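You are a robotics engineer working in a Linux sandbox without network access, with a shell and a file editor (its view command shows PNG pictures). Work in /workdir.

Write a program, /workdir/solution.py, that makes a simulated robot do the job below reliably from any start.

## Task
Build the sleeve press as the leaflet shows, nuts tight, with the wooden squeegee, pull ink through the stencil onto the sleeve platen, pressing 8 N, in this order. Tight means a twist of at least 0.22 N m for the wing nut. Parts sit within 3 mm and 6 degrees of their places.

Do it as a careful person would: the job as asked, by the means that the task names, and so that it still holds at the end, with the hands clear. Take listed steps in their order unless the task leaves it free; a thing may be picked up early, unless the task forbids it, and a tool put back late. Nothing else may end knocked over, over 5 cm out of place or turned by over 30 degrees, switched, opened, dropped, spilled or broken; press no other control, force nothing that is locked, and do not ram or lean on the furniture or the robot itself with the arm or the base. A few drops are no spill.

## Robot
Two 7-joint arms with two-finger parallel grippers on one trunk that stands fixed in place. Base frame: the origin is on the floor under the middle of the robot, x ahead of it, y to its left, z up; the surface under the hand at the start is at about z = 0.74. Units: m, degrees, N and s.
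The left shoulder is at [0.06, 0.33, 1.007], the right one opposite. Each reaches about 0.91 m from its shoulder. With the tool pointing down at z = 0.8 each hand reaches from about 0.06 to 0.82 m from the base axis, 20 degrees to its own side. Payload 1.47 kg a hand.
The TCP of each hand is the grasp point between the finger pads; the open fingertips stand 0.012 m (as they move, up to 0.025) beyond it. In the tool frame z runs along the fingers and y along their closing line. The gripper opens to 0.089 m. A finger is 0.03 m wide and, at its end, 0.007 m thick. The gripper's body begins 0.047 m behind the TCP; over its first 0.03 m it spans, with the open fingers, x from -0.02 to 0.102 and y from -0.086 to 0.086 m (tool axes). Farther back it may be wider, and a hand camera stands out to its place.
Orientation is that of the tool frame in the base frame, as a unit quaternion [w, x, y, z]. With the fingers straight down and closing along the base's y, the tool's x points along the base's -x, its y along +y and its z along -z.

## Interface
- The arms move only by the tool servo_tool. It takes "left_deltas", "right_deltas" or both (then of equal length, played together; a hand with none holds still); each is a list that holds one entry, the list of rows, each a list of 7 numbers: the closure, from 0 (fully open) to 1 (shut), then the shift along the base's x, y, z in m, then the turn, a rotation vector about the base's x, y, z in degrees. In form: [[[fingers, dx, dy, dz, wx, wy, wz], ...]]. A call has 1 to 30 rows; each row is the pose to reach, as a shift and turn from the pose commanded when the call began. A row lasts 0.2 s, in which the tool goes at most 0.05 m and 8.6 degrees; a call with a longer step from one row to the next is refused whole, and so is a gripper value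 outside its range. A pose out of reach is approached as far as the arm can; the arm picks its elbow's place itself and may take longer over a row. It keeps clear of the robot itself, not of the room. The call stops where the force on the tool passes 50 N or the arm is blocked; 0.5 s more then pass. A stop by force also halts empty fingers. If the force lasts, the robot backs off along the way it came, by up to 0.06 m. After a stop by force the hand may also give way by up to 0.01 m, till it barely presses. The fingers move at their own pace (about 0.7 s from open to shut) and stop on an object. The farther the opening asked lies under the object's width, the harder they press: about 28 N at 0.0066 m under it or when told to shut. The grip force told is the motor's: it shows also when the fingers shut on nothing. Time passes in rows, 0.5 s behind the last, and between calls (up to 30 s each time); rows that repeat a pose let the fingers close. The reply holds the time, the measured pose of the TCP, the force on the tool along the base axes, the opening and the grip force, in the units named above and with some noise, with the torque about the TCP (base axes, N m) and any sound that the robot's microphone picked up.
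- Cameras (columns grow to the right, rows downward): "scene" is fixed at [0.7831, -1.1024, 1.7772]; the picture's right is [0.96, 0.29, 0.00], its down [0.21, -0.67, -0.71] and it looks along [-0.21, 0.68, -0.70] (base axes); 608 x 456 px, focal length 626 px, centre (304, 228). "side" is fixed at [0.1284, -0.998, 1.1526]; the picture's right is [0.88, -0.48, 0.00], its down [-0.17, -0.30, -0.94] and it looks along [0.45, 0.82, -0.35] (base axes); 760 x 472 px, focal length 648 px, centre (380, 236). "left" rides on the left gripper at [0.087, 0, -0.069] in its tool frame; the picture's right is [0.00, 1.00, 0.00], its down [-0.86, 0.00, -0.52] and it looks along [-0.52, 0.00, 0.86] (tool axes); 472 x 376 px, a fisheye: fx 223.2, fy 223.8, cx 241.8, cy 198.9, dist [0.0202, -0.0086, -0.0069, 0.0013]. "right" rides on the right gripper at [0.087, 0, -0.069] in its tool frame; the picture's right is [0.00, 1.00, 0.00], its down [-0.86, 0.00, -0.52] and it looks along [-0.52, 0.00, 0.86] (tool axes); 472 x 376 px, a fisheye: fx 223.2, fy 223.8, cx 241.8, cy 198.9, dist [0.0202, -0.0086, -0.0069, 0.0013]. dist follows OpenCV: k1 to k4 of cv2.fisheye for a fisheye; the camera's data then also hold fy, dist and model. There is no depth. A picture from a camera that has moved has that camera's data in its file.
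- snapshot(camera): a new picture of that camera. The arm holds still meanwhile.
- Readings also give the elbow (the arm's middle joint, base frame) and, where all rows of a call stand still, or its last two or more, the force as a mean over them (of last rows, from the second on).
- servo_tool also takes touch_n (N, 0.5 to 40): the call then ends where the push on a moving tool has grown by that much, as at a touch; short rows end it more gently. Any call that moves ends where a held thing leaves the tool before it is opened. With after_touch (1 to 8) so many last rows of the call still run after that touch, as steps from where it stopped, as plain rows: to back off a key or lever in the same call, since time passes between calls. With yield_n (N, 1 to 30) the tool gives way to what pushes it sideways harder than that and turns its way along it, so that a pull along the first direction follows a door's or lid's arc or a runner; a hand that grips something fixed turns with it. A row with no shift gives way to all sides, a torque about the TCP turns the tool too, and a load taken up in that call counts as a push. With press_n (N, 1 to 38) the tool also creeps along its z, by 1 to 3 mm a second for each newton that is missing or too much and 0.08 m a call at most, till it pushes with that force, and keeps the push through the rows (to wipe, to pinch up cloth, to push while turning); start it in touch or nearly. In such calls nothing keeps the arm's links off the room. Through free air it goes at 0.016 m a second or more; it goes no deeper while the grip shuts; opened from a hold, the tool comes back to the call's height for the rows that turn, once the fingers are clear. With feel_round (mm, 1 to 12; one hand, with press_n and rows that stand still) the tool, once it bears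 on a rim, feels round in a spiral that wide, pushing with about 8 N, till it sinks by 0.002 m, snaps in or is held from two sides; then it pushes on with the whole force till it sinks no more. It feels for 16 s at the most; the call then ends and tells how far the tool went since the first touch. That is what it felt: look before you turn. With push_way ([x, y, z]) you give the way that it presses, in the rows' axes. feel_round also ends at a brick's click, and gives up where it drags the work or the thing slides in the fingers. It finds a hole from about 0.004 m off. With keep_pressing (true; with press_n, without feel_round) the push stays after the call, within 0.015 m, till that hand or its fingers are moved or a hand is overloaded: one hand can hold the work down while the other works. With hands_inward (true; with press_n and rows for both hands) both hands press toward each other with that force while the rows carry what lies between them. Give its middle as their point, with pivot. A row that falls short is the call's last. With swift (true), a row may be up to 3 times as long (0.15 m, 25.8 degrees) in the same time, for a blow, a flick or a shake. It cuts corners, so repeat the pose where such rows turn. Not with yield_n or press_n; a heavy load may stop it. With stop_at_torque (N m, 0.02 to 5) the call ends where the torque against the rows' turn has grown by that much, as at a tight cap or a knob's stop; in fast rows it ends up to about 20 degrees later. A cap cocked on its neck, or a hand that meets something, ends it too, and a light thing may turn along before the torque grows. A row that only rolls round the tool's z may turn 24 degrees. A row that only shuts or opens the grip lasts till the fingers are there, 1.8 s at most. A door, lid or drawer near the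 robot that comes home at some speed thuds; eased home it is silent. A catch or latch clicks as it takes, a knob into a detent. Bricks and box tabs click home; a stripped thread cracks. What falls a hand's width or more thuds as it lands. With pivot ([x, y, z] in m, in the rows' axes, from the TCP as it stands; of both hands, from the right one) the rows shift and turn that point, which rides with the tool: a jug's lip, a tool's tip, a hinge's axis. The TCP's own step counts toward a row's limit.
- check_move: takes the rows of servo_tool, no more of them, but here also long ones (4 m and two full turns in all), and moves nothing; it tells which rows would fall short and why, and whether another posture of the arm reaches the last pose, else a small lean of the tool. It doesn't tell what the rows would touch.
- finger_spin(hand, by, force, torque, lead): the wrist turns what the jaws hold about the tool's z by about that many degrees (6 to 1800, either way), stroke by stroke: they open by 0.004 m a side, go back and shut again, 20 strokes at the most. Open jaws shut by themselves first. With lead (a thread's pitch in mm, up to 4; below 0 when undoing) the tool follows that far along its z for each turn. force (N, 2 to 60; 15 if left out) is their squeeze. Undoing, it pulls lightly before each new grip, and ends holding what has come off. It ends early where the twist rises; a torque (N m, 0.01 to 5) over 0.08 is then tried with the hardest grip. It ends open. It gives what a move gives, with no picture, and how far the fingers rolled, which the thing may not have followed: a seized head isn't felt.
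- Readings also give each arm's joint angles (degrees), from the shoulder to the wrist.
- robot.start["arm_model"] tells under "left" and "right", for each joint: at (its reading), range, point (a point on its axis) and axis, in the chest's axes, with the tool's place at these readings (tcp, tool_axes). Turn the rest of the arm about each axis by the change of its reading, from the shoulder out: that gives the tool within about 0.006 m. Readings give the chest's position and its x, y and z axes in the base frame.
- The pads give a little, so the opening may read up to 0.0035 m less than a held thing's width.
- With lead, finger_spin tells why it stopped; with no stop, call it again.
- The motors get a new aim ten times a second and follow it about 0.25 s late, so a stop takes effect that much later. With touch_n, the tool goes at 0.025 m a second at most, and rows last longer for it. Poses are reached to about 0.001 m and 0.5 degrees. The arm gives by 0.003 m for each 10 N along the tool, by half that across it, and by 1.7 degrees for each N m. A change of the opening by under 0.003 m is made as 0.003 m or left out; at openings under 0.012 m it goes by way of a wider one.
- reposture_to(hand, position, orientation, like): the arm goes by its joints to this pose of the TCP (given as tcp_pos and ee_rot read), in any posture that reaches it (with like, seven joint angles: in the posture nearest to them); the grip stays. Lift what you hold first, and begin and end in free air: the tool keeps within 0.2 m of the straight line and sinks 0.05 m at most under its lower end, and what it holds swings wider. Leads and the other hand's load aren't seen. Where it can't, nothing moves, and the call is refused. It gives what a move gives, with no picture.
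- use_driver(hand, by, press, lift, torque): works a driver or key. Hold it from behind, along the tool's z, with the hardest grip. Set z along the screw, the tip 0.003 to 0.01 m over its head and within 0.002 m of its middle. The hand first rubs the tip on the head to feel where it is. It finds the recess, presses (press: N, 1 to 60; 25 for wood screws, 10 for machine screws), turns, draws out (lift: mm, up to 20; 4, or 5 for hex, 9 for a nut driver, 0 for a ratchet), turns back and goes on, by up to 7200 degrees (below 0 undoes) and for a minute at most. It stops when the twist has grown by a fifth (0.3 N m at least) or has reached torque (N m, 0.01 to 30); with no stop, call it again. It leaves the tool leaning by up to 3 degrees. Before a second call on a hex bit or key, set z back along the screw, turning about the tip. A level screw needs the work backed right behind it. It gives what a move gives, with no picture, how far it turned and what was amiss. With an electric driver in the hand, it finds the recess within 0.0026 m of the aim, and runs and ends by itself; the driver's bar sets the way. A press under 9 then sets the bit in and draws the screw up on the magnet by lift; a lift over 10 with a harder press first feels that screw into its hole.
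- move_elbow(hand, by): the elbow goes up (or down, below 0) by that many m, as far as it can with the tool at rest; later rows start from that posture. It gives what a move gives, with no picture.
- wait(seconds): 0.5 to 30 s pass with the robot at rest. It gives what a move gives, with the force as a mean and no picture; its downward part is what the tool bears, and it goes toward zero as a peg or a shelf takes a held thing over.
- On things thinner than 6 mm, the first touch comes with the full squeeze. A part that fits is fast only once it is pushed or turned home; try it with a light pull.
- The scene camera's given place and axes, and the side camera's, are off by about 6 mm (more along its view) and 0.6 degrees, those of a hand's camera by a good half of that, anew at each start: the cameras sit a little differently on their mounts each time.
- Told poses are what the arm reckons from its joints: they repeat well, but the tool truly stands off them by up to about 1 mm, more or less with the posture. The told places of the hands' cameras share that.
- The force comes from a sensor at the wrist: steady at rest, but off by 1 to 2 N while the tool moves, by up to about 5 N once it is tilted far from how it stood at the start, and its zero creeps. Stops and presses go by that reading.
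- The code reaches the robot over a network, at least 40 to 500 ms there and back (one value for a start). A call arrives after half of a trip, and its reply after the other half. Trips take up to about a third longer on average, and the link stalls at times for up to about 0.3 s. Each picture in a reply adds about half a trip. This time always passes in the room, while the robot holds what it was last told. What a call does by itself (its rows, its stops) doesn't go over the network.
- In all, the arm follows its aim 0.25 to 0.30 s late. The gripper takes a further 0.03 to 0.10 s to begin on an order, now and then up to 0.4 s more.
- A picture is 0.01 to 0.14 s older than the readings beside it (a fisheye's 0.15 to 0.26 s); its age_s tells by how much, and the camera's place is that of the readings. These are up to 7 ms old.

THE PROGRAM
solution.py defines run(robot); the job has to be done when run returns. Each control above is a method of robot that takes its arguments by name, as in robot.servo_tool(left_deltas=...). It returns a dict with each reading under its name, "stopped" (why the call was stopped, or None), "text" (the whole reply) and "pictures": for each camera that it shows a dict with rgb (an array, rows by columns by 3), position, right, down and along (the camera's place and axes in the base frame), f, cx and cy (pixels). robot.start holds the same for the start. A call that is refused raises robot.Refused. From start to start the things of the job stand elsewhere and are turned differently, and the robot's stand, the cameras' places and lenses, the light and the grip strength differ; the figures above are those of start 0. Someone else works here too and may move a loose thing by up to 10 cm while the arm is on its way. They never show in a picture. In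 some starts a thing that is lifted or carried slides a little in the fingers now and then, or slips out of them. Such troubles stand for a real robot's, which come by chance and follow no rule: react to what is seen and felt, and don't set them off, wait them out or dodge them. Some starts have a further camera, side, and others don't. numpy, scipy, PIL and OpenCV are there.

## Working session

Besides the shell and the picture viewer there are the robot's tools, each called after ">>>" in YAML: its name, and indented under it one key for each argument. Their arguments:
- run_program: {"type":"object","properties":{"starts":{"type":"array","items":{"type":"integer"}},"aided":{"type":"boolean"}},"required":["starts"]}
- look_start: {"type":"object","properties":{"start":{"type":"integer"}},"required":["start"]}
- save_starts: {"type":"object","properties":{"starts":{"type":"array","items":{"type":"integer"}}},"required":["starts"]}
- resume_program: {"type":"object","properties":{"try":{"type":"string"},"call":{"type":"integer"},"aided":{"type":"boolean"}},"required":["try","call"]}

Start 0 reads:
time: 0.0
left_tcp_pos: [0.4539, 0.0896, 1.0149]
left_ee_rot: [0.0, 0.0, 1.0, 0.0]
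left_contact_force: [0.0, 0.0, 0.0]
left_moment: [0.0, 0.0, 0.0]
left_width: 0.0888
left_grip_force: 0.1
left_joint angles: [27.9, -3.1, 3.5, 112.5, 0.2, 70.6, -148.8]
left_elbow: [0.0911, 0.3102, 1.302]
right_tcp_pos: [0.4277, -0.3199, 1.062]
right_ee_rot: [0.0, 0.0, 1.0, 0.0]
right_contact_force: [0.0, 0.0, 0.0]
right_moment: [0.0, 0.0, 0.0]
right_width: 0.0888
right_grip_force: 0.0
right_joint angles: [-64.0, -37.6, 48.0, 121.2, 27.0, 86.6, 155.5]
right_elbow: [0.0291, -0.177, 1.2612]
chest position: [-0.0001, -0.0002, 1.007]
chest axes: [[1.0, 0.0004, 0.0], [-0.0004, 1.0, 0.0], [0.0, 0.0, 1.0]]
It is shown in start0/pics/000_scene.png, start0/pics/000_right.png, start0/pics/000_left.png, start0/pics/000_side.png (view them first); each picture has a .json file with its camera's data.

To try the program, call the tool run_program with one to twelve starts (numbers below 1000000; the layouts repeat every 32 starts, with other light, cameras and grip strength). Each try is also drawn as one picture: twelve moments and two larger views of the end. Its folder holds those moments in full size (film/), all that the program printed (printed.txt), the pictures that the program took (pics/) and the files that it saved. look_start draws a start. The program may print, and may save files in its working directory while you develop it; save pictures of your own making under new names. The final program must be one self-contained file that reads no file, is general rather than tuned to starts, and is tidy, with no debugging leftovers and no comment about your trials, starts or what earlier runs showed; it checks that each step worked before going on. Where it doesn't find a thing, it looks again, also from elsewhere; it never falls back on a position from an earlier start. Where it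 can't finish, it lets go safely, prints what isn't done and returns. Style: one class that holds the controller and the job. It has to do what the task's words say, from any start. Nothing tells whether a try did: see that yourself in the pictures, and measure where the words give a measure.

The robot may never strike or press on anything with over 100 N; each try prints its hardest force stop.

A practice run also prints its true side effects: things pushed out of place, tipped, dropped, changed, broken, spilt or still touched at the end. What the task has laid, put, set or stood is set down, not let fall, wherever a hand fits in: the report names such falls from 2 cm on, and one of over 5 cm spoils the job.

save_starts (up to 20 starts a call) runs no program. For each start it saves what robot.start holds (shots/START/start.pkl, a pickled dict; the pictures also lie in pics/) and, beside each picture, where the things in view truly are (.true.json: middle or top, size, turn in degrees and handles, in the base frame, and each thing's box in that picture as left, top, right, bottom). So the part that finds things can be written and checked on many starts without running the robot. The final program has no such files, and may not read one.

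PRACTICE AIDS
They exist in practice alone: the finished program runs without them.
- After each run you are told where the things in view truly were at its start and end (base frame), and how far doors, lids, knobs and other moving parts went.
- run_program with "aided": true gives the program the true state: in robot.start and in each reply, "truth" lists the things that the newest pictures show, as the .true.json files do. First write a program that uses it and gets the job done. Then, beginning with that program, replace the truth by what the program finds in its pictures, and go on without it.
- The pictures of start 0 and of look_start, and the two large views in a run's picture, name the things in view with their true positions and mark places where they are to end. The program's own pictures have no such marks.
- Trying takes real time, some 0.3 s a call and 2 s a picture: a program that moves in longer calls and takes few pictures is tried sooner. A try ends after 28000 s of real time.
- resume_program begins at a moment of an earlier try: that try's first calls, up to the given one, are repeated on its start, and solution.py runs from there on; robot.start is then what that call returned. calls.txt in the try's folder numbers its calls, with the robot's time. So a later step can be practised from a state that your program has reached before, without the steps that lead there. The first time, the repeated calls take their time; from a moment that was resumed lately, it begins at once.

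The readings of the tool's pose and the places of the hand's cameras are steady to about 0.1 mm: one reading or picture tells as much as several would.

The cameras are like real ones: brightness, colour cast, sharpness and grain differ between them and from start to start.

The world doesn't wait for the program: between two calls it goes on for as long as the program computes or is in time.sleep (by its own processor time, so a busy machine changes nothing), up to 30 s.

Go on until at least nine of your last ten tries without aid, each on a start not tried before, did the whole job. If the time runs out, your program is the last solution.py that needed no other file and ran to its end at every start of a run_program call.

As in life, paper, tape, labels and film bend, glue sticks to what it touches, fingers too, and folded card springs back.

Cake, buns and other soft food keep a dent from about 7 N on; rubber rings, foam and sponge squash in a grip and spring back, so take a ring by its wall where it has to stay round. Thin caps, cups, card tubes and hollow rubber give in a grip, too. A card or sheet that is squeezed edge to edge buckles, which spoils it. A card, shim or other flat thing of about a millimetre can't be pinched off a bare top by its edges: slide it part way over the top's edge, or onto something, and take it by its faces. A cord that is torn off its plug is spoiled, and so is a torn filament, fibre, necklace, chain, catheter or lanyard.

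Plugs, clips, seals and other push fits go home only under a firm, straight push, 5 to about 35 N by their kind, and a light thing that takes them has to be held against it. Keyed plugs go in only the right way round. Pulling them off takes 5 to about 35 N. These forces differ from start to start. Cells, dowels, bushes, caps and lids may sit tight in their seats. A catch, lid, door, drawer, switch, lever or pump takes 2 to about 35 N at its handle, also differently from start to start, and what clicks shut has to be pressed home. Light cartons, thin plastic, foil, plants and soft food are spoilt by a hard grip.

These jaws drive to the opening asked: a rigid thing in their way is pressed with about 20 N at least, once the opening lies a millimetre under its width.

```bash
cd /workdir; ls -laR . | head -50; cat start0/pics/*.json | head -150; nproc; free -g
```

```text
.:
total 16
drwxr-xr-x  4 agent agent 4096 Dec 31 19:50 .
drwxr-xr-x 22 root  root  4096 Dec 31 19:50 ..
drwxr-xr-x  2 agent agent 4096 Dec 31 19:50 pics
drwxr-xr-x  3 agent agent 4096 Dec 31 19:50 start0

./pics:
total 8
drwxr-xr-x 2 agent agent 4096 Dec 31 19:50 .
drwxr-xr-x 4 agent agent 4096 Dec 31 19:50 ..

./start0:
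total 12
drwxr-xr-x 3 agent agent 4096 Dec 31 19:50 .
drwxr-xr-x 4 agent agent 4096 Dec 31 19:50 ..
drwxr-xr-x 2 agent agent 4096 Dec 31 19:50 pics

./start0/pics:
total 1460
drwxr-xr-x 2 agent agent   4096 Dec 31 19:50 .
drwxr-xr-x 3 agent agent   4096 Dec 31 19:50 ..
-rw-r--r-- 1 agent agent    271 Jan  1  1970 000_left.json
-rw-r--r-- 1 agent agent 257914 Jan  1  1970 000_left.png
-rw-r--r-- 1 agent agent    275 Jan  1  1970 000_right.json
-rw-r--r-- 1 agent agent 279684 Jan  1  1970 000_right.png
-rw-r--r-- 1 agent agent    197 Jan  1  1970 000_scene.json
-rw-r--r-- 1 agent agent 432105 Jan  1  1970 000_scene.png
-rw-r--r-- 1 agent agent    196 Jan  1  1970 000_side.json
-rw-r--r-- 1 agent agent 493584 Jan  1  1970 000_side.png
{"position": [0.3676, 0.0892, 1.0845], "right": [0.0003, 1.0, -0.0007], "down": [0.856, 0.0001, 0.5169], "along": [0.5169, -0.0008, -0.856], "f": 223.2, "cx": 241.8, "cy": 198.9, "fy": 223.8, "dist": [0.0202, -0.0086, -0.0069, 0.0013], "model": "fisheye", "age_s": 0.212}{"position": [0.3417, -0.3192, 1.1315], "right": [0.0002, 1.0, -0.0002], "down": [0.8558, -0.0001, 0.5173], "along": [0.5173, -0.0004, -0.8558], "f": 223.2, "cx": 241.8, "cy": 198.9, "fy": 223.8, "dist": [0.0202, -0.0086, -0.0069, 0.0013], "model": "fisheye", "age_s": 0.197}{"position": [0.7831, -1.1024, 1.7772], "right": [0.9563, 0.2924, 0.0], "down": [0.2055, -0.6721, -0.7114], "along": [-0.208, 0.6803, -0.7028], "f": 626.4, "cx": 304.0, "cy": 228.0, "age_s": 0.044}{"position": [0.1284, -0.998, 1.1526], "right": [0.8792, -0.4765, 0.0], "down": [-0.1652, -0.3048, -0.938], "along": [0.447, 0.8246, -0.3467], "f": 648.4, "cx": 380.0, "cy": 236.0, "age_s": 0.062}2
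               total        used        free      shared  buff/cache   available
Mem:               3           0           3           0           0           3
Swap:              0           0           0
```

View /workdir/start0/pics/000_scene.png

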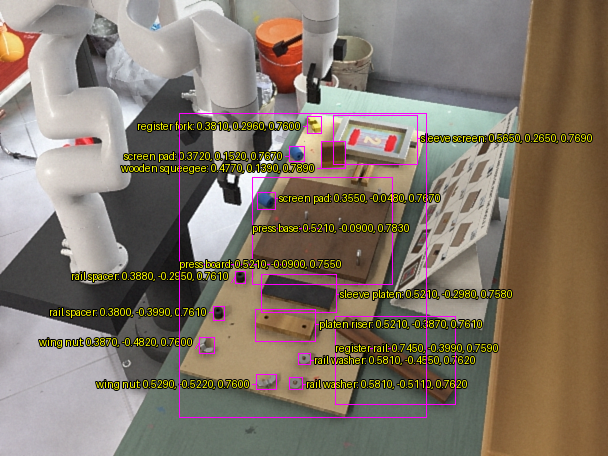

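View /workdir/start0/pics/000_right.png

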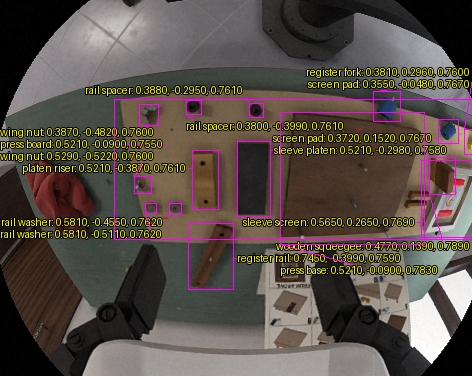

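View /workdir/start0/pics/000_left.png

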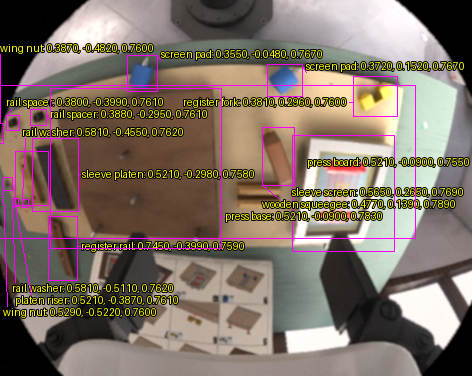

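View /workdir/start0/pics/000_side.png

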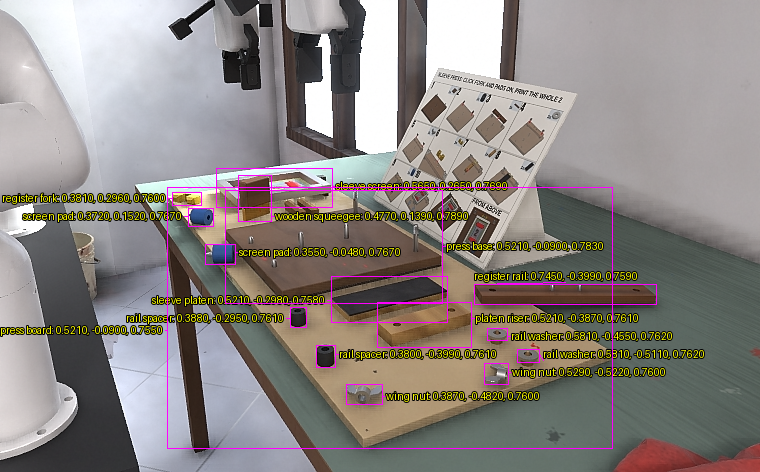

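>>> save_starts:
  starts: [0,1,2,3,4,5,6,7,8,9,10,11,12,13,14,15,16,17,18,19]

```text
shots/0: start.pkl, pics/000_scene.true.json, pics/000_right.true.json, pics/000_left.true.json, pics/000_side.true.json
shots/1: start.pkl, pics/000_scene.true.json, pics/000_right.true.json, pics/000_left.true.json, pics/000_side.true.json
shots/2: start.pkl, pics/000_scene.true.json, pics/000_right.true.json, pics/000_left.true.json, pics/000_side.true.json
shots/3: start.pkl, pics/000_scene.true.json, pics/000_right.true.json, pics/000_left.true.json, pics/000_side.true.json
shots/4: start.pkl, pics/000_scene.true.json, pics/000_right.true.json, pics/000_left.true.json, pics/000_side.true.json
shots/5: start.pkl, pics/000_scene.true.json, pics/000_right.true.json, pics/000_left.true.json, pics/000_side.true.json
shots/6: start.pkl, pics/000_scene.true.json, pics/000_right.true.json, pics/000_left.true.json, pics/000_side.true.json
shots/7: start.pkl, pics/000_scene.true.json, pics/000_right.true.json, pics/000_left.true.json, pics/000_side.true.json
shots/8: start.pkl, pics/000_scene.true.json, pics/000_right.true.json, pics/000_left.true.json, pics/000_side.true.json
shots/9: start.pkl, pics/000_scene.true.json, pics/000_right.true.json, pics/000_left.true.json, pics/000_side.true.json
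shots/10: start.pkl, pics/000_scene.true.json, pics/000_right.true.json, pics/000_left.true.json, pics/000_side.true.json
shots/11: start.pkl, pics/000_scene.true.json, pics/000_right.true.json, pics/000_left.true.json, pics/000_side.true.json
shots/12: start.pkl, pics/000_scene.true.json, pics/000_right.true.json, pics/000_left.true.json, pics/000_side.true.json
shots/13: start.pkl, pics/000_scene.true.json, pics/000_right.true.json, pics/000_left.true.json, pics/000_side.true.json
shots/14: start.pkl, pics/000_scene.true.json, pics/000_right.true.json, pics/000_left.true.json, pics/000_side.true.json
shots/15: start.pkl, pics/000_scene.true.json, pics/000_right.true.json, pics/000_left.true.json, pics/000_side.true.json
shots/16: start.pkl, pics/000_scene.true.json, pics/000_right.true.json, pics/000_left.true.json, pics/000_side.true.json
shots/17: start.pkl, pics/000_scene.true.json, pics/000_right.true.json, pics/000_left.true.json, pics/000_side.true.json
shots/18: start.pkl, pics/000_scene.true.json, pics/000_right.true.json, pics/000_left.true.json, pics/000_side.true.json
shots/19: start.pkl, pics/000_scene.true.json, pics/000_right.true.json, pics/000_left.true.json, pics/000_side.true.json
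```

```bash
cd /workdir; ls shots/0 shots/0/pics; cat shots/0/pics/000_scene.true.json; python3 -c "
import pickle
d=pickle.load(open('shots/0/start.pkl','rb'))
for k,v in d.items():
    if k=='pictures':
        for c,p in v.items(): print(c,{a:(b if a!='rgb' else b.shape) for a,b in p.items()})
    else: print(k,v)
"; python3 --version; pip list 2>/dev/null
```

```text
shots/0:
pics
start.pkl

shots/0/pics:
000_left.json
000_left.png
000_left.true.json
000_right.json
000_right.png
000_right.true.json
000_scene.json
000_scene.png
000_scene.true.json
000_side.json
000_side.png
000_side.true.json
{"time_s": 0.0, "things": [{"name": "rail spacer", "centre": [0.388, -0.295, 0.761], "size": [0.02, 0.02, 0.018], "yaw": 10.0, "tilt": 0, "foot_top_z": [0.752, 0.77], "box": [235, 271, 245, 283]}, {"name": "rail washer", "centre": [0.581, -0.455, 0.762], "size": [0.024, 0.024, 0.003], "yaw": -90.0, "tilt": 0, "foot_top_z": [0.761, 0.764], "box": [298, 353, 310, 364]}, {"name": "rail spacer", "centre": [0.38, -0.399, 0.761], "size": [0.02, 0.02, 0.018], "yaw": -22.0, "tilt": 0, "foot_top_z": [0.752, 0.77], "box": [213, 306, 224, 320]}, {"name": "rail washer", "centre": [0.581, -0.511, 0.762], "size": [0.024, 0.024, 0.003], "yaw": -90.0, "tilt": 0, "foot_top_z": [0.761, 0.764], "box": [289, 377, 302, 389]}, {"name": "register rail", "centre": [0.745, -0.399, 0.759], "size": [0.25, 0.038, 0.021], "yaw": -22.0, "tilt": 4, "foot_top_z": [0.74, 0.777], "box": [335, 316, 455, 404]}, {"name": "platen riser", "centre": [0.521, -0.387, 0.761], "size": [0.036, 0.116, 0.017], "yaw": -90.0, "tilt": 0, "foot_top_z": [0.752, 0.769], "box": [255, 309, 315, 341]}, {"name": "sleeve platen", "centre": [0.521, -0.298, 0.758], "size": [0.056, 0.15, 0.012], "yaw": -90.0, "tilt": 0, "foot_top_z": [0.752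, 0.764], "box": [261, 274, 336, 312]}, {"name": "sleeve screen", "centre": [0.565, 0.265, 0.769], "size": [0.15, 0.218, 0.018], "yaw": -90.0, "tilt": 0, "foot_top_z": [0.76, 0.778], "box": [333, 115, 417, 164]}, {"name": "wing nut", "centre": [0.529, -0.522, 0.76], "size": [0.038, 0.016, 0.02], "yaw": -140.0, "tilt": 90, "foot_top_z": [0.752, 0.768], "box": [256, 374, 276, 389]}, {"name": "screen pad", "centre": [0.355, -0.048, 0.767], "size": [0.03, 0.03, 0.043], "yaw": 102.0, "tilt": 90, "foot_top_z": [0.752, 0.782], "box": [257, 192, 275, 209]}, {"name": "wing nut", "centre": [0.387, -0.482, 0.76], "size": [0.038, 0.016, 0.02], "yaw": 144.0, "tilt": 90, "foot_top_z": [0.752, 0.768], "box": [199, 337, 214, 353]}, {"name": "screen pad", "centre": [0.372, 0.152, 0.767], "size": [0.03, 0.03, 0.043], "yaw": -39.0, "tilt": 90, "foot_top_z": [0.752, 0.782], "box": [289, 146, 304, 161]}, {"name": "register fork", "centre": [0.381, 0.296, 0.76], "size": [0.058, 0.016, 0.023], "yaw": -54.0, "tilt": 90, "foot_top_z": [0.752, 0.768], "box": [307, 116, 321, 133]}, {"name": "wooden squeegee", "centre": [0.477, 0.139, 0.789], "size": [0.06, 0.022, 0.075], "yaw": 23.0, "tilt": 0, "foot_top_z": [0.752, 0.827], "box": [321, 141, 345, 168]}, {"name": "press base", "centre": [0.521, -0.09, 0.783], "size": [0.28, 0.26, 0.062], "yaw": -90.0, "tilt": 0, "foot_top_z": [0.752, 0.814], "box": [252, 177, 392, 284]}, {"name": "press board", "centre": [0.521, -0.09, 0.755], "size": [0.9, 0.33, 0.031], "yaw": -90.0, "tilt": 0, "foot_top_z": [0.74, 0.771], "box": [179, 113, 426, 417]}]}stopped None
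text time: 0.0
left_tcp_pos: [0.4539, 0.0896, 1.0149]
left_ee_rot: [0.0, 0.0, 1.0, 0.0]
left_contact_force: [0.0, 0.0, 0.0]
left_moment: [0.0, 0.0, 0.0]
left_width: 0.0888
left_grip_force: 0.1
left_joint angles: [27.9, -3.1, 3.5, 112.5, 0.2, 70.6, -148.8]
left_elbow: [0.0911, 0.3102, 1.302]
right_tcp_pos: [0.4277, -0.3199, 1.062]
right_ee_rot: [0.0, 0.0, 1.0, 0.0]
right_contact_force: [0.0, 0.0, 0.0]
right_moment: [0.0, 0.0, 0.0]
right_width: 0.0888
right_grip_force: 0.0
right_joint angles: [-64.0, -37.6, 48.0, 121.2, 27.0, 86.6, 155.5]
right_elbow: [0.0291, -0.177, 1.2612]
chest position: [-0.0001, -0.0002, 1.007]
chest axes: [[1.0, 0.0004, 0.0], [-0.0004, 1.0, 0.0], [0.0, 0.0, 1.0]]
time 0.0
left_tcp_pos [0.4539, 0.0896, 1.0149]
left_ee_rot [0.0, 0.0, 1.0, 0.0]
left_contact_force [0.0, 0.0, 0.0]
left_moment [0.0, 0.0, 0.0]
left_width 0.0888
left_grip_force 0.1
left_joint angles [27.9, -3.1, 3.5, 112.5, 0.2, 70.6, -148.8]
left_elbow [0.0911, 0.3102, 1.302]
right_tcp_pos [0.4277, -0.3199, 1.062]
right_ee_rot [0.0, 0.0, 1.0, 0.0]
right_contact_force [0.0, 0.0, 0.0]
right_moment [0.0, 0.0, 0.0]
right_width 0.0888
right_grip_force 0.0
right_joint angles [-64.0, -37.6, 48.0, 121.2, 27.0, 86.6, 155.5]
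right_elbow [0.0291, -0.177, 1.2612]
chest position [-0.0001, -0.0002, 1.007]
chest axes [[1.0, 0.0004, 0.0], [-0.0004, 1.0, 0.0], [0.0, 0.0, 1.0]]
scene {'position': array([ 0.7831, -1.1024,  1.7772]), 'right': array([0.9563, 0.2924, 0.    ]), 'down': array([ 0.2055, -0.6721, -0.7114]), 'along': array([-0.208 ,  0.6803, -0.7028]), 'f': 626.4, 'cx': 304.0, 'cy': 228.0, 'age_s': 0.044, 'rgb': (456, 608, 3)}
right {'position': array([ 0.3417, -0.3192,  1.1315]), 'right': array([ 2.e-04,  1.e+00, -2.e-04]), 'down': array([ 8.558e-01, -1.000e-04,  5.173e-01]), 'along': array([ 5.173e-01, -4.000e-04, -8.558e-01]), 'f': 223.2, 'cx': 241.8, 'cy': 198.9, 'fy': 223.8, 'dist': array([ 0.0202, -0.0086, -0.0069,  0.0013]), 'model': 'fisheye', 'age_s': 0.197, 'rgb': (376, 472, 3)}
left {'position': array([0.3676, 0.0892, 1.0845]), 'right': array([ 3.e-04,  1.e+00, -7.e-04]), 'down': array([8.560e-01, 1.000e-04, 5.169e-01]), 'along': array([ 5.169e-01, -8.000e-04, -8.560e-01]), 'f': 223.2, 'cx': 241.8, 'cy': 198.9, 'fy': 223.8, 'dist': array([ 0.0202, -0.0086, -0.0069,  0.0013]), 'model': 'fisheye', 'age_s': 0.212, 'rgb': (376, 472, 3)}
side {'position': array([ 0.1284, -0.998 ,  1.1526]), 'right': array([ 0.8792, -0.4765,  0.    ]), 'down': array([-0.1652, -0.3048, -0.938 ]), 'along': array([ 0.447 ,  0.8246, -0.3467]), 'f': 648.4, 'cx': 380.0, 'cy': 236.0, 'age_s': 0.062, 'rgb': (472, 760, 3)}
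arm_model {'left': {'at': [27.86, -3.06, 3.45, 112.45, 0.23, 70.61, -148.76], 'range': [[-175.0, 175.0], [-116.0, 118.0], [-175.0, 175.0], [-3.0, 181.0], [-175.0, 175.0], [-95.0, 178.0], [-175.0, 175.0]], 'point': [[0.06, 0.33, 0.0], [0.06, 0.33, 0.0], [0.0462, 0.3373, 0.2926], [0.091, 0.3101, 0.2954], [0.389, 0.1289, 0.2547], [0.389, 0.1289, 0.2547], [0.454, 0.0895, 0.1577]], 'axis': [[0.0, 0.0, -1.0], [0.4674, 0.8841, 0.0], [0.0472, -0.0249, -0.9986], [0.5196, 0.8544, 0.0032], [-0.8064, 0.4892, 0.3321], [0.5185, 0.8551, -0.0006], [0.0004, 0.0004, 1.0]], 'slides': [False, False, False, False, False, False, False], 'tcp': [0.4539, 0.0894, 0.0079], 'tool_axes': [[-1.0, -0.0001, 0.0004], [-0.0001, 1.0, -0.0004], [-0.0004, -0.0004, -1.0]]}, 'right': {'at': [-64.01, -37.63, 47.96, 121.16, 27.0, 86.56, 155.53], 'range': [[-175.0, 175.0], [-116.0, 118.0], [-175.0, 175.0], [-3.0, 181.0], [-175.0, 175.0], [-95.0, 178.0], [-175.0, 175.0]], 'point': [[0.06, -0.33, 0.0], [0.06, -0.33, 0.0], [-0.0184, -0.1692, 0.2321], [0.0289, -0.1772, 0.2535], [0.3584, -0.2884, 0.3019], [0.3584, -0.2884, 0.3019], [0.4276, -0.3199, 0.2049]], 'axis': [[0.0, 0.0, 1.0], [0.8989, 0.4382, 0.0], [-0.2675, 0.5488, 0.792], [0.3442, 0.8222, -0.4534], [0.9086, -0.4134, -0.06], [0.4141, 0.9102, -0.0003], [-0.0002, -0.0002, -1.0]], 'slides': [False, False, False, False, False, False, False], 'tcp': [0.4275, -0.32, 0.0551], 'tool_axes': [[-1.0, -0.0001, 0.0002], [-0.0001, 1.0, -0.0002], [-0.0002, -0.0002, -1.0]]}}
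Python 3.13.15
```

>>> save_starts:
  starts: [20,21,22,23,24,25,26,27,28,29,30,31]

```text
shots/20: start.pkl, pics/000_scene.true.json, pics/000_right.true.json, pics/000_left.true.json, pics/000_side.true.json
shots/21: start.pkl, pics/000_scene.true.json, pics/000_right.true.json, pics/000_left.true.json, pics/000_side.true.json
shots/22: start.pkl, pics/000_scene.true.json, pics/000_right.true.json, pics/000_left.true.json, pics/000_side.true.json
shots/23: start.pkl, pics/000_scene.true.json, pics/000_right.true.json, pics/000_left.true.json, pics/000_side.true.json
shots/24: start.pkl, pics/000_scene.true.json, pics/000_right.true.json, pics/000_left.true.json, pics/000_side.true.json
shots/25: start.pkl, pics/000_scene.true.json, pics/000_right.true.json, pics/000_left.true.json, pics/000_side.true.json
shots/26: start.pkl, pics/000_scene.true.json, pics/000_right.true.json, pics/000_left.true.json, pics/000_side.true.json
shots/27: start.pkl, pics/000_scene.true.json, pics/000_right.true.json, pics/000_left.true.json, pics/000_side.true.json
shots/28: start.pkl, pics/000_scene.true.json, pics/000_right.true.json, pics/000_left.true.json, pics/000_side.true.json
shots/29: start.pkl, pics/000_scene.true.json, pics/000_right.true.json, pics/000_left.true.json, pics/000_side.true.json
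shots/30: start.pkl, pics/000_scene.true.json, pics/000_right.true.json, pics/000_left.true.json, pics/000_side.true.json
shots/31: start.pkl, pics/000_scene.true.json, pics/000_right.true.json, pics/000_left.true.json, pics/000_side.true.json
```

```bash
cd /workdir; mkdir -p dev view; cat > dev/summ.py <<'E'
import json,pickle,glob,numpy as np
def truth(s):
    T=[]
    for c in ['scene','side','left','right']:
        try: d=json.load(open(f'/workdir/shots/{s}/pics/000_{c}.true.json'))
        except: continue
        for t in d['things']:
            if not any(u['name']==t['name'] and u['centre']==t['centre'] for u in T): T.append(t)
    return sorted(T,key=lambda t:t['name'])
if __name__=='__main__':
  for s in range(32):
    d=pickle.load(open(f'shots/{s}/start.pkl','rb'))
    print('==',s,d['left_tcp_pos'],d['right_tcp_pos'],list(d['pictures']),d['chest position'], d['pictures']['scene']['position'],d['pictures']['left']['rgb'].shape)
    if s<6:
      for t in truth(s): print('  ',t['name'],t['centre'],t['size'],t['yaw'],t['tilt'],t['foot_top_z'],[k for k in t if k not in('name','centre','size','yaw','tilt','foot_top_z','box')])
E
python3 dev/summ.py; python3 -c "
import cv2,scipy,numpy;print(cv2.__version__,scipy.__version__,numpy.__version__)
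import importlib
for m in ['torch','sklearn','skimage','matplotlib','numba','mujoco']:
    try: importlib.import_module(m); print(m,'ok')
    except Exception as e: print(m,'no')
"; which gcc g++ cc
```

```text
== 0 [0.4539, 0.0896, 1.0149] [0.4277, -0.3199, 1.062] ['scene', 'right', 'left', 'side'] [-0.0001, -0.0002, 1.007] [ 0.7831 -1.1024  1.7772] (376, 472, 3)
   platen riser [0.521, -0.387, 0.761] [0.036, 0.116, 0.017] -90.0 0 [0.752, 0.769] []
   press base [0.521, -0.09, 0.783] [0.28, 0.26, 0.062] -90.0 0 [0.752, 0.814] []
   press board [0.521, -0.09, 0.755] [0.9, 0.33, 0.031] -90.0 0 [0.74, 0.771] []
   rail spacer [0.388, -0.295, 0.761] [0.02, 0.02, 0.018] 10.0 0 [0.752, 0.77] []
   rail spacer [0.38, -0.399, 0.761] [0.02, 0.02, 0.018] -22.0 0 [0.752, 0.77] []
   rail washer [0.581, -0.455, 0.762] [0.024, 0.024, 0.003] -90.0 0 [0.761, 0.764] []
   rail washer [0.581, -0.511, 0.762] [0.024, 0.024, 0.003] -90.0 0 [0.761, 0.764] []
   register fork [0.381, 0.296, 0.76] [0.058, 0.016, 0.023] -54.0 90 [0.752, 0.768] []
   register rail [0.745, -0.399, 0.759] [0.25, 0.038, 0.021] -22.0 4 [0.74, 0.777] []
   screen pad [0.355, -0.048, 0.767] [0.03, 0.03, 0.043] 102.0 90 [0.752, 0.782] []
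   screen pad [0.372, 0.152, 0.767] [0.03, 0.03, 0.043] -39.0 90 [0.752, 0.782] []
   sleeve platen [0.521, -0.298, 0.758] [0.056, 0.15, 0.012] -90.0 0 [0.752, 0.764] []
   sleeve screen [0.565, 0.265, 0.769] [0.15, 0.218, 0.018] -90.0 0 [0.76, 0.778] []
   wing nut [0.529, -0.522, 0.76] [0.038, 0.016, 0.02] -140.0 90 [0.752, 0.768] []
   wing nut [0.387, -0.482, 0.76] [0.038, 0.016, 0.02] 144.0 90 [0.752, 0.768] []
   wooden squeegee [0.477, 0.139, 0.789] [0.06, 0.022, 0.075] 23.0 0 [0.752, 0.827] []
== 1 [0.4433, 0.2174, 1.0182] [0.4409, -0.14, 1.0341] ['scene', 'right', 'left', 'side'] [-0.0001, -0.0001, 1.0069] [1.0978 0.3757 1.5464] (376, 472, 3)
   platen riser [0.571, -0.287, 0.761] [0.036, 0.116, 0.017] -90.0 0 [0.752, 0.769] []
   press base [0.571, 0.01, 0.783] [0.28, 0.26, 0.062] -90.0 0 [0.752, 0.814] []
   press board [0.571, 0.01, 0.755] [0.9, 0.33, 0.031] -90.0 0 [0.74, 0.771] []
   rail spacer [0.478, -0.277, 0.761] [0.02, 0.02, 0.018] -113.0 0 [0.752, 0.77] []
   rail spacer [0.377, -0.357, 0.749] [0.02, 0.02, 0.018] 99.0 90 [0.736, 0.762] []
   rail washer [0.631, -0.355, 0.762] [0.024, 0.024, 0.003] -90.0 0 [0.761, 0.764] []
   rail washer [0.631, -0.411, 0.762] [0.024, 0.024, 0.003] -90.0 0 [0.761, 0.764] []
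   register fork [0.417, 0.395, 0.76] [0.058, 0.016, 0.023] 101.0 90 [0.752, 0.768] []
   register rail [0.696, -0.295, 0.762] [0.25, 0.038, 0.021] -90.0 0 [0.752, 0.773] []
   screen pad [0.412, -0.087, 0.767] [0.03, 0.03, 0.043] -41.0 90 [0.752, 0.782] []
   screen pad [0.525, 0.198, 0.767] [0.03, 0.03, 0.043] -39.0 90 [0.752, 0.782] []
   sleeve platen [0.571, -0.198, 0.758] [0.056, 0.15, 0.012] -90.0 0 [0.752, 0.764] []
   sleeve screen [0.615, 0.365, 0.769] [0.15, 0.218, 0.018] -90.0 0 [0.76, 0.778] []
   wing nut [0.401, -0.156, 0.75] [0.038, 0.016, 0.02] 68.0 73 [0.733, 0.767] []
   wing nut [0.454, -0.425, 0.76] [0.038, 0.016, 0.02] 32.0 90 [0.752, 0.768] []
   wooden squeegee [0.407, 0.305, 0.789] [0.06, 0.022, 0.075] 85.0 0 [0.752, 0.827] []
== 2 [0.3999, 0.2322, 1.0487] [0.4522, -0.0982, 1.0065] ['scene', 'right', 'left', 'side'] [-0.0001, -0.0001, 1.0069] [0.8671 0.5258 1.6543] (376, 472, 3)
   platen riser [0.421, -0.237, 0.761] [0.036, 0.116, 0.017] -90.0 0 [0.752, 0.769] []
   press base [0.421, 0.06, 0.783] [0.28, 0.26, 0.062] -90.0 0 [0.752, 0.814] []
   press board [0.421, 0.06, 0.755] [0.9, 0.33, 0.031] -90.0 0 [0.74, 0.771] []
   rail spacer [0.412, -0.309, 0.761] [0.02, 0.02, 0.018] 129.0 0 [0.752, 0.77] []
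   rail spacer [0.348, -0.376, 0.761] [0.02, 0.02, 0.018] -163.0 0 [0.752, 0.77] []
   rail washer [0.481, -0.305, 0.762] [0.024, 0.024, 0.003] -90.0 0 [0.761, 0.764] []
   rail washer [0.481, -0.361, 0.762] [0.024, 0.024, 0.003] -90.0 0 [0.761, 0.764] []
   register fork [0.298, 0.371, 0.76] [0.058, 0.016, 0.023] -170.0 90 [0.752, 0.768] []
   register rail [0.546, -0.245, 0.762] [0.25, 0.038, 0.021] -90.0 0 [0.752, 0.773] []
   screen pad [0.232, 0.448, 0.755] [0.03, 0.03, 0.043] 174.0 90 [0.735, 0.775] []
   screen pad [0.3, 0.576, 0.755] [0.03, 0.03, 0.043] -99.0 90 [0.736, 0.774] []
   sleeve platen [0.429, -0.162, 0.758] [0.056, 0.15, 0.012] 82.0 0 [0.752, 0.764] []
   sleeve screen [0.465, 0.415, 0.769] [0.15, 0.218, 0.018] -90.0 0 [0.76, 0.778] []
   wing nut [0.407, -0.366, 0.76] [0.038, 0.016, 0.02] -42.0 90 [0.752, 0.768] []
   wing nut [0.26, -0.16, 0.76] [0.038, 0.016, 0.02] -127.0 90 [0.752, 0.768] []
   wooden squeegee [0.331, 0.253, 0.789] [0.06, 0.022, 0.075] 46.0 0 [0.752, 0.827] []
== 3 [0.4055, 0.2214, 1.0489] [0.4898, -0.0954, 1.0208] ['scene', 'right', 'left', 'side'] [-0.0002, 0.0, 1.007] [0.0023 0.0262 1.8136] (376, 472, 3)
   platen riser [0.487, -0.31, 0.761] [0.036, 0.116, 0.017] 0.0 0 [0.752, 0.769] []
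   press base [0.471, 0.06, 0.783] [0.28, 0.26, 0.062] -90.0 0 [0.752, 0.814] []
   press board [0.471, 0.06, 0.755] [0.9, 0.33, 0.031] -90.0 0 [0.74, 0.771] []
   rail spacer [0.317, -0.3, 0.761] [0.02, 0.02, 0.018] -170.0 0 [0.752, 0.77] []
   rail spacer [0.44, -0.318, 0.761] [0.02, 0.02, 0.018] 162.0 0 [0.752, 0.77] []
   rail washer [0.531, -0.305, 0.762] [0.024, 0.024, 0.003] -90.0 0 [0.761, 0.764] []
   rail washer [0.531, -0.361, 0.762] [0.024, 0.024, 0.003] -90.0 0 [0.761, 0.764] []
   register fork [0.349, 0.362, 0.76] [0.058, 0.016, 0.023] -73.0 90 [0.752, 0.768] []
   register rail [0.596, -0.245, 0.762] [0.25, 0.038, 0.021] -90.0 0 [0.752, 0.773] []
   screen pad [0.335, 0.24, 0.767] [0.03, 0.03, 0.043] 169.0 90 [0.752, 0.782] []
   screen pad [0.368, 0.49, 0.767] [0.03, 0.03, 0.043] -122.0 90 [0.752, 0.782] []
   sleeve platen [0.471, -0.148, 0.758] [0.056, 0.15, 0.012] -90.0 0 [0.752, 0.764] []
   sleeve screen [0.515, 0.415, 0.769] [0.15, 0.218, 0.018] -90.0 0 [0.76, 0.778] []
   wing nut [0.297, -0.086, 0.749] [0.038, 0.016, 0.02] 128.0 81 [0.732, 0.766] []
   wing nut [0.382, -0.28, 0.76] [0.038, 0.016, 0.02] -74.0 90 [0.752, 0.768] []
   wooden squeegee [0.449, 0.271, 0.789] [0.06, 0.022, 0.075] 142.0 0 [0.752, 0.827] []
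== 4 [0.3899, 0.2495, 1.0739] [0.5166, -0.0216, 1.0751] ['scene', 'right', 'left', 'side'] [0.0001, -0.0, 1.007] [1.0297 0.5509 1.4991] (376, 472, 3)
   platen riser [0.503, -0.225, 0.761] [0.036, 0.116, 0.017] -70.0 0 [0.752, 0.769] []
   press base [0.521, 0.06, 0.783] [0.28, 0.26, 0.062] -90.0 0 [0.752, 0.814] []
   press board [0.521, 0.06, 0.755] [0.9, 0.33, 0.031] -90.0 0 [0.74, 0.771] []
   rail spacer [0.325, 0.035, 0.749] [0.02, 0.02, 0.018] 101.0 90 [0.736, 0.762] []
   rail spacer [0.395, -0.263, 0.761] [0.02, 0.02, 0.018] 85.0 0 [0.752, 0.77] []
   rail washer [0.581, -0.305, 0.762] [0.024, 0.024, 0.003] -90.0 0 [0.761, 0.764] []
   rail washer [0.581, -0.361, 0.762] [0.024, 0.024, 0.003] -90.0 0 [0.761, 0.764] []
   register fork [0.378, 0.515, 0.757] [0.058, 0.016, 0.023] -64.0 91 [0.74, 0.774] []
   register rail [0.646, -0.245, 0.762] [0.25, 0.038, 0.021] -90.0 0 [0.752, 0.773] []
   screen pad [0.371, 0.337, 0.767] [0.03, 0.03, 0.043] 89.0 90 [0.749, 0.784] []
   screen pad [0.355, 0.418, 0.767] [0.03, 0.03, 0.043] 125.0 92 [0.748, 0.785] []
   sleeve platen [0.521, -0.148, 0.758] [0.056, 0.15, 0.012] -90.0 0 [0.752, 0.764] []
   sleeve screen [0.565, 0.415, 0.769] [0.15, 0.218, 0.018] -90.0 0 [0.76, 0.778] []
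   wing nut [0.384, -0.33, 0.76] [0.038, 0.016, 0.02] -28.0 90 [0.746, 0.773] []
   wing nut [0.488, -0.401, 0.749] [0.038, 0.016, 0.02] 136.0 82 [0.733, 0.765] []
   wooden squeegee [0.442, 0.276, 0.789] [0.06, 0.022, 0.075] -95.0 0 [0.752, 0.827] []
== 5 [0.3822, 0.0855, 1.0911] [0.4076, -0.2193, 1.087] ['scene', 'right', 'left', 'side'] [0.0001, -0.0001, 1.0071] [ 0.8736 -0.5455  1.6425] (376, 472, 3)
   platen riser [0.571, -0.337, 0.761] [0.036, 0.116, 0.017] -90.0 0 [0.752, 0.769] []
   press base [0.571, -0.04, 0.783] [0.28, 0.26, 0.062] -90.0 0 [0.752, 0.814] []
   press board [0.571, -0.04, 0.755] [0.9, 0.33, 0.031] -90.0 0 [0.74, 0.771] []
   rail spacer [0.59, -0.42, 0.761] [0.02, 0.02, 0.018] 124.0 0 [0.752, 0.77] []
   rail spacer [0.409, -0.33, 0.761] [0.02, 0.02, 0.018] -76.0 0 [0.752, 0.77] []
   rail washer [0.631, -0.405, 0.762] [0.024, 0.024, 0.003] -90.0 0 [0.761, 0.764] []
   rail washer [0.631, -0.461, 0.762] [0.024, 0.024, 0.003] -90.0 0 [0.761, 0.764] []
   register fork [0.403, 0.237, 0.758] [0.058, 0.016, 0.023] -165.0 103 [0.739, 0.777] []
   register rail [0.696, -0.345, 0.762] [0.25, 0.038, 0.021] -90.0 0 [0.752, 0.773] []
   screen pad [0.427, 0.133, 0.767] [0.03, 0.03, 0.043] -19.0 90 [0.749, 0.784] []
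   screen pad [0.405, 0.357, 0.767] [0.03, 0.03, 0.043] -64.0 92 [0.749, 0.784] []
   sleeve platen [0.571, -0.248, 0.758] [0.056, 0.15, 0.012] -90.0 0 [0.752, 0.764] []
   sleeve screen [0.615, 0.315, 0.769] [0.15, 0.218, 0.018] -90.0 0 [0.76, 0.778] []
   wing nut [0.41, -0.389, 0.76] [0.038, 0.016, 0.02] 139.0 90 [0.746, 0.773] []
   wing nut [0.492, -0.487, 0.76] [0.038, 0.016, 0.02] 150.0 90 [0.746, 0.773] []
   wooden squeegee [0.536, 0.145, 0.789] [0.06, 0.022, 0.075] 148.0 0 [0.752, 0.827] []
== 6 [0.4723, 0.4071, 1.088] [0.4626, -0.0258, 1.0899] ['scene', 'right', 'left', 'side'] [-0.0, 0.0002, 1.007] [1.0456 0.5816 1.4714] (376, 472, 3)
== 7 [0.3507, 0.1756, 1.096] [0.44, -0.6797, 1.0056] ['scene', 'right', 'left', 'side'] [-0.0, 0.0, 1.007] [ 0.2954 -0.8013  1.6854] (376, 472, 3)
== 8 [0.3672, 0.137, 1.0984] [0.4309, -0.1689, 1.0123] ['scene', 'right', 'left', 'side'] [-0.0001, -0.0, 1.0071] [ 0.015  -0.552   1.9749] (376, 472, 3)
== 9 [0.4252, 0.1836, 1.0487] [0.4379, -0.1492, 1.0121] ['scene', 'right', 'left', 'side'] [0.0001, 0.0001, 1.007] [ 0.252  -0.8392  1.2266] (376, 472, 3)
== 10 [0.4358, 0.1558, 1.0709] [0.4153, -0.2047, 1.0364] ['scene', 'right', 'left', 'side'] [-0.0, 0.0001, 1.0069] [0.9504 0.3388 1.7073] (376, 472, 3)
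== 11 [0.411, 0.2107, 1.0236] [0.4533, -0.0931, 1.0407] ['scene', 'right', 'left', 'side'] [-0.0001, 0.0001, 1.0072] [ 0.5864 -0.0585  2.1977] (376, 472, 3)
== 12 [0.4332, 0.1609, 1.0445] [0.4903, -0.2367, 1.0081] ['scene', 'right', 'left', 'side'] [0.0001, -0.0001, 1.0069] [ 0.8358 -0.4779  1.6995] (376, 472, 3)
== 13 [0.4749, 0.4303, 1.0227] [0.3867, -0.0624, 1.0782] ['scene', 'right', 'left', 'side'] [-0.0, -0.0001, 1.007] [ 0.2067 -0.6476  1.47  ] (376, 472, 3)
== 14 [0.4599, 0.3682, 0.9929] [0.3879, -0.0545, 1.0502] ['scene', 'right', 'left', 'side'] [0.0002, -0.0002, 1.007] [ 0.216  -0.6232  1.4665] (376, 472, 3)
== 15 [0.429, 0.296, 1.0476] [0.3786, -0.1038, 1.0638] ['scene', 'right', 'left', 'side'] [0.0, -0.0, 1.007] [ 0.1348 -0.6658  1.4853] (376, 472, 3)
== 16 [0.4176, 0.4866, 1.045] [0.5381, -0.03, 1.0124] ['scene', 'right', 'left', 'side'] [0.0001, -0.0001, 1.0071] [ 0.3087 -0.7003  1.4142] (376, 472, 3)
== 17 [0.4421, 0.1363, 1.0067] [0.3058, -0.6465, 1.0034] ['scene', 'right', 'left', 'side'] [0.0001, -0.0001, 1.0068] [ 0.3621 -0.8486  1.6311] (376, 472, 3)
== 18 [0.4531, 0.2267, 1.0107] [0.4508, -0.1038, 1.015] ['scene', 'right', 'left', 'side'] [-0.0, -0.0, 1.007] [ 0.4142 -0.7476  1.439 ] (376, 472, 3)
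== 19 [0.4312, 0.1684, 1.076] [0.4181, -0.199, 1.0556] ['scene', 'right', 'left', 'side'] [0.0, 0.0, 1.007] [0.0047 0.7456 1.0938] (376, 472, 3)
== 20 [0.3865, 0.0627, 1.0514] [0.4185, -0.1975, 1.0234] ['scene', 'right', 'left', 'side'] [0.0003, 0.0001, 1.007] [ 0.1831 -0.8721  1.4375] (376, 472, 3)
== 21 [0.468, 0.3126, 1.0314] [0.4383, -0.1484, 1.032] ['scene', 'right', 'left', 'side'] [-0.0, 0.0001, 1.007] [ 0.2189 -0.3934  1.6936] (376, 472, 3)
== 22 [0.4173, 0.2016, 1.0465] [0.435, -0.1588, 1.0474] ['scene', 'right', 'left', 'side'] [0.0, 0.0001, 1.007] [ 0.7412 -0.5359  1.6789] (376, 472, 3)
== 23 [0.3494, 0.3036, 1.0972] [0.4605, -0.0431, 1.0141] ['scene', 'right', 'left', 'side'] [0.0, -0.0, 1.0069] [ 0.7607 -0.7107  1.5413] (376, 472, 3)
== 24 [0.4356, 0.1559, 1.0439] [0.5509, -0.2686, 0.9934] ['scene', 'right', 'left', 'side'] [-0.0001, -0.0001, 1.007] [0.6881 0.1353 1.8578] (376, 472, 3)
== 25 [0.4859, 0.3495, 1.0454] [0.4471, -0.1196, 1.0511] ['scene', 'right', 'left', 'side'] [-0.0001, -0.0, 1.007] [ 0.4274 -0.7068  1.4845] (376, 472, 3)
== 26 [0.4175, 0.1989, 1.0328] [0.4318, -0.1658, 0.9931] ['scene', 'right', 'left', 'side'] [-0.0001, 0.0001, 1.0071] [ 0.044  -0.7089  1.9833] (376, 472, 3)
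== 27 [0.3839, 0.0759, 1.1018] [0.4164, -0.322, 1.0133] ['scene', 'right', 'left', 'side'] [-0.0001, 0.0001, 1.007] [ 0.215  -0.8882  1.5261] (376, 472, 3)
== 28 [0.4085, 0.2174, 1.0672] [0.4241, -0.1864, 1.0393] ['scene', 'right', 'left', 'side'] [-0.0001, 0.0001, 1.0069] [1.0843 0.4213 1.595 ] (376, 472, 3)
== 29 [0.4272, 0.2925, 1.029] [0.5022, -0.1005, 1.0434] ['scene', 'right', 'left', 'side'] [0.0, 0.0001, 1.0069] [ 0.0864 -0.7792  1.4289] (376, 472, 3)
== 30 [0.3821, 0.0862, 1.085] [0.4054, -0.2218, 1.0799] ['scene', 'right', 'left', 'side'] [0.0001, -0.0, 1.007] [ 0.7103 -0.1724  2.1927] (376, 472, 3)
== 31 [0.3825, 0.2603, 1.0757] [0.4627, -0.0108, 1.0472] ['scene', 'right', 'left', 'side'] [0.0001, 0.0, 1.007] [-0.019   0.7089  1.9817] (376, 472, 3)
4.12.0 1.16.1 2.3.5
torch no
sklearn no
skimage no
matplotlib no
numba no
mujoco okwhich: no gcc in (/usr/local/sbin:/usr/local/bin:/usr/sbin:/usr/bin:/sbin:/bin)
which: no g++ in (/usr/local/sbin:/usr/local/bin:/usr/sbin:/usr/bin:/sbin:/bin)
which: no cc in (/usr/local/sbin:/usr/local/bin:/usr/sbin:/usr/bin:/sbin:/bin)
```

```bash
cd /workdir; python3 -c "
import cv2,numpy as np
for k in range(2):
  ims=[cv2.resize(cv2.imread(f'shots/{s}/pics/000_scene.png'),(608,456)) for s in range(k*9,k*9+9)]
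  cv2.imwrite(f'view/scenes{k}.png',np.vstack([np.hstack(ims[i*3:i*3+3]) for i in range(3)]))
"
```

```text
(no output)
```

View /workdir/view/scenes0.png

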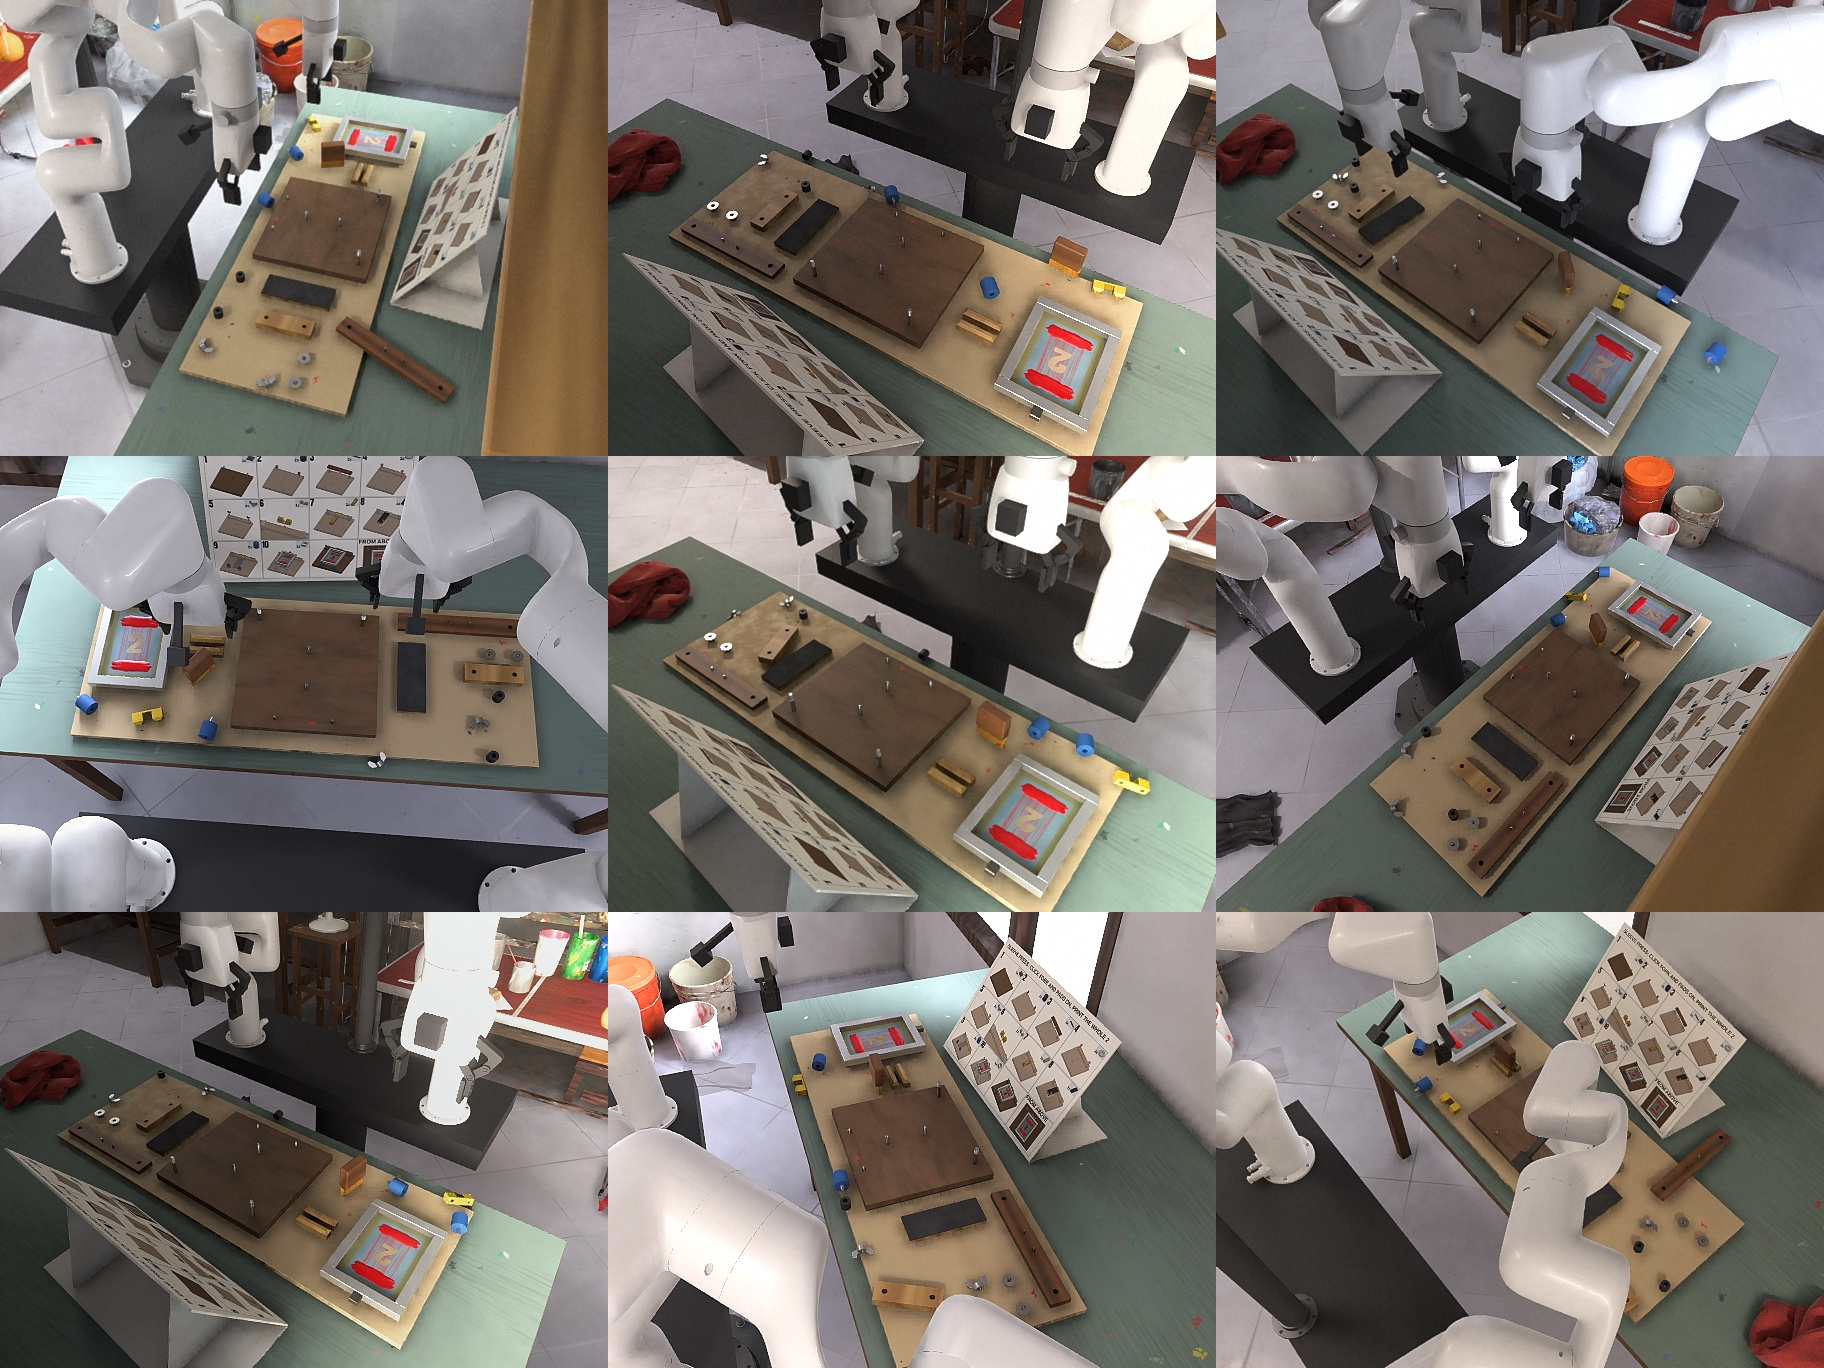

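```bash
cd /workdir; cat > dev/summ2.py <<'E'
import sys; sys.path.insert(0,'/workdir/dev')
from summ import *
from collections import defaultdict
D=defaultdict(list)
for s in range(32):
    T=truth(s)
    b=[t for t in T if t['name']=='press base'][0]
    D['base'].append(f"{s}:({b['centre'][0]:.3f},{b['centre'][1]:.3f},{b['yaw']:.0f})")
    for t in T:
        if t['name'] in('press base','press board'):continue
        c=np.array(t['centre'])-b['centre']
        D[t['name']].append(f"{s}:({c[0]*1e3:.0f},{c[1]*1e3:.0f},{t['centre'][2]*1e3-740:.0f},y{t['yaw']:.0f},t{t['tilt']})")
for k,v in D.items(): print(k,len(v),' '.join(v));print()
E
python3 dev/summ2.py
```

```text
Traceback (most recent call last):
  File "/workdir/dev/summ2.py", line 12, in <module>
    D[t['name']].append(f"{s}:({c[0]*1e3:.0f},{c[1]*1e3:.0f},{t['centre'][2]*1e3-740:.0f},y{t['yaw']:.0f},t{t['tilt']})")
                                                                                            ~^^^^^^^
KeyError: 'yaw'
```

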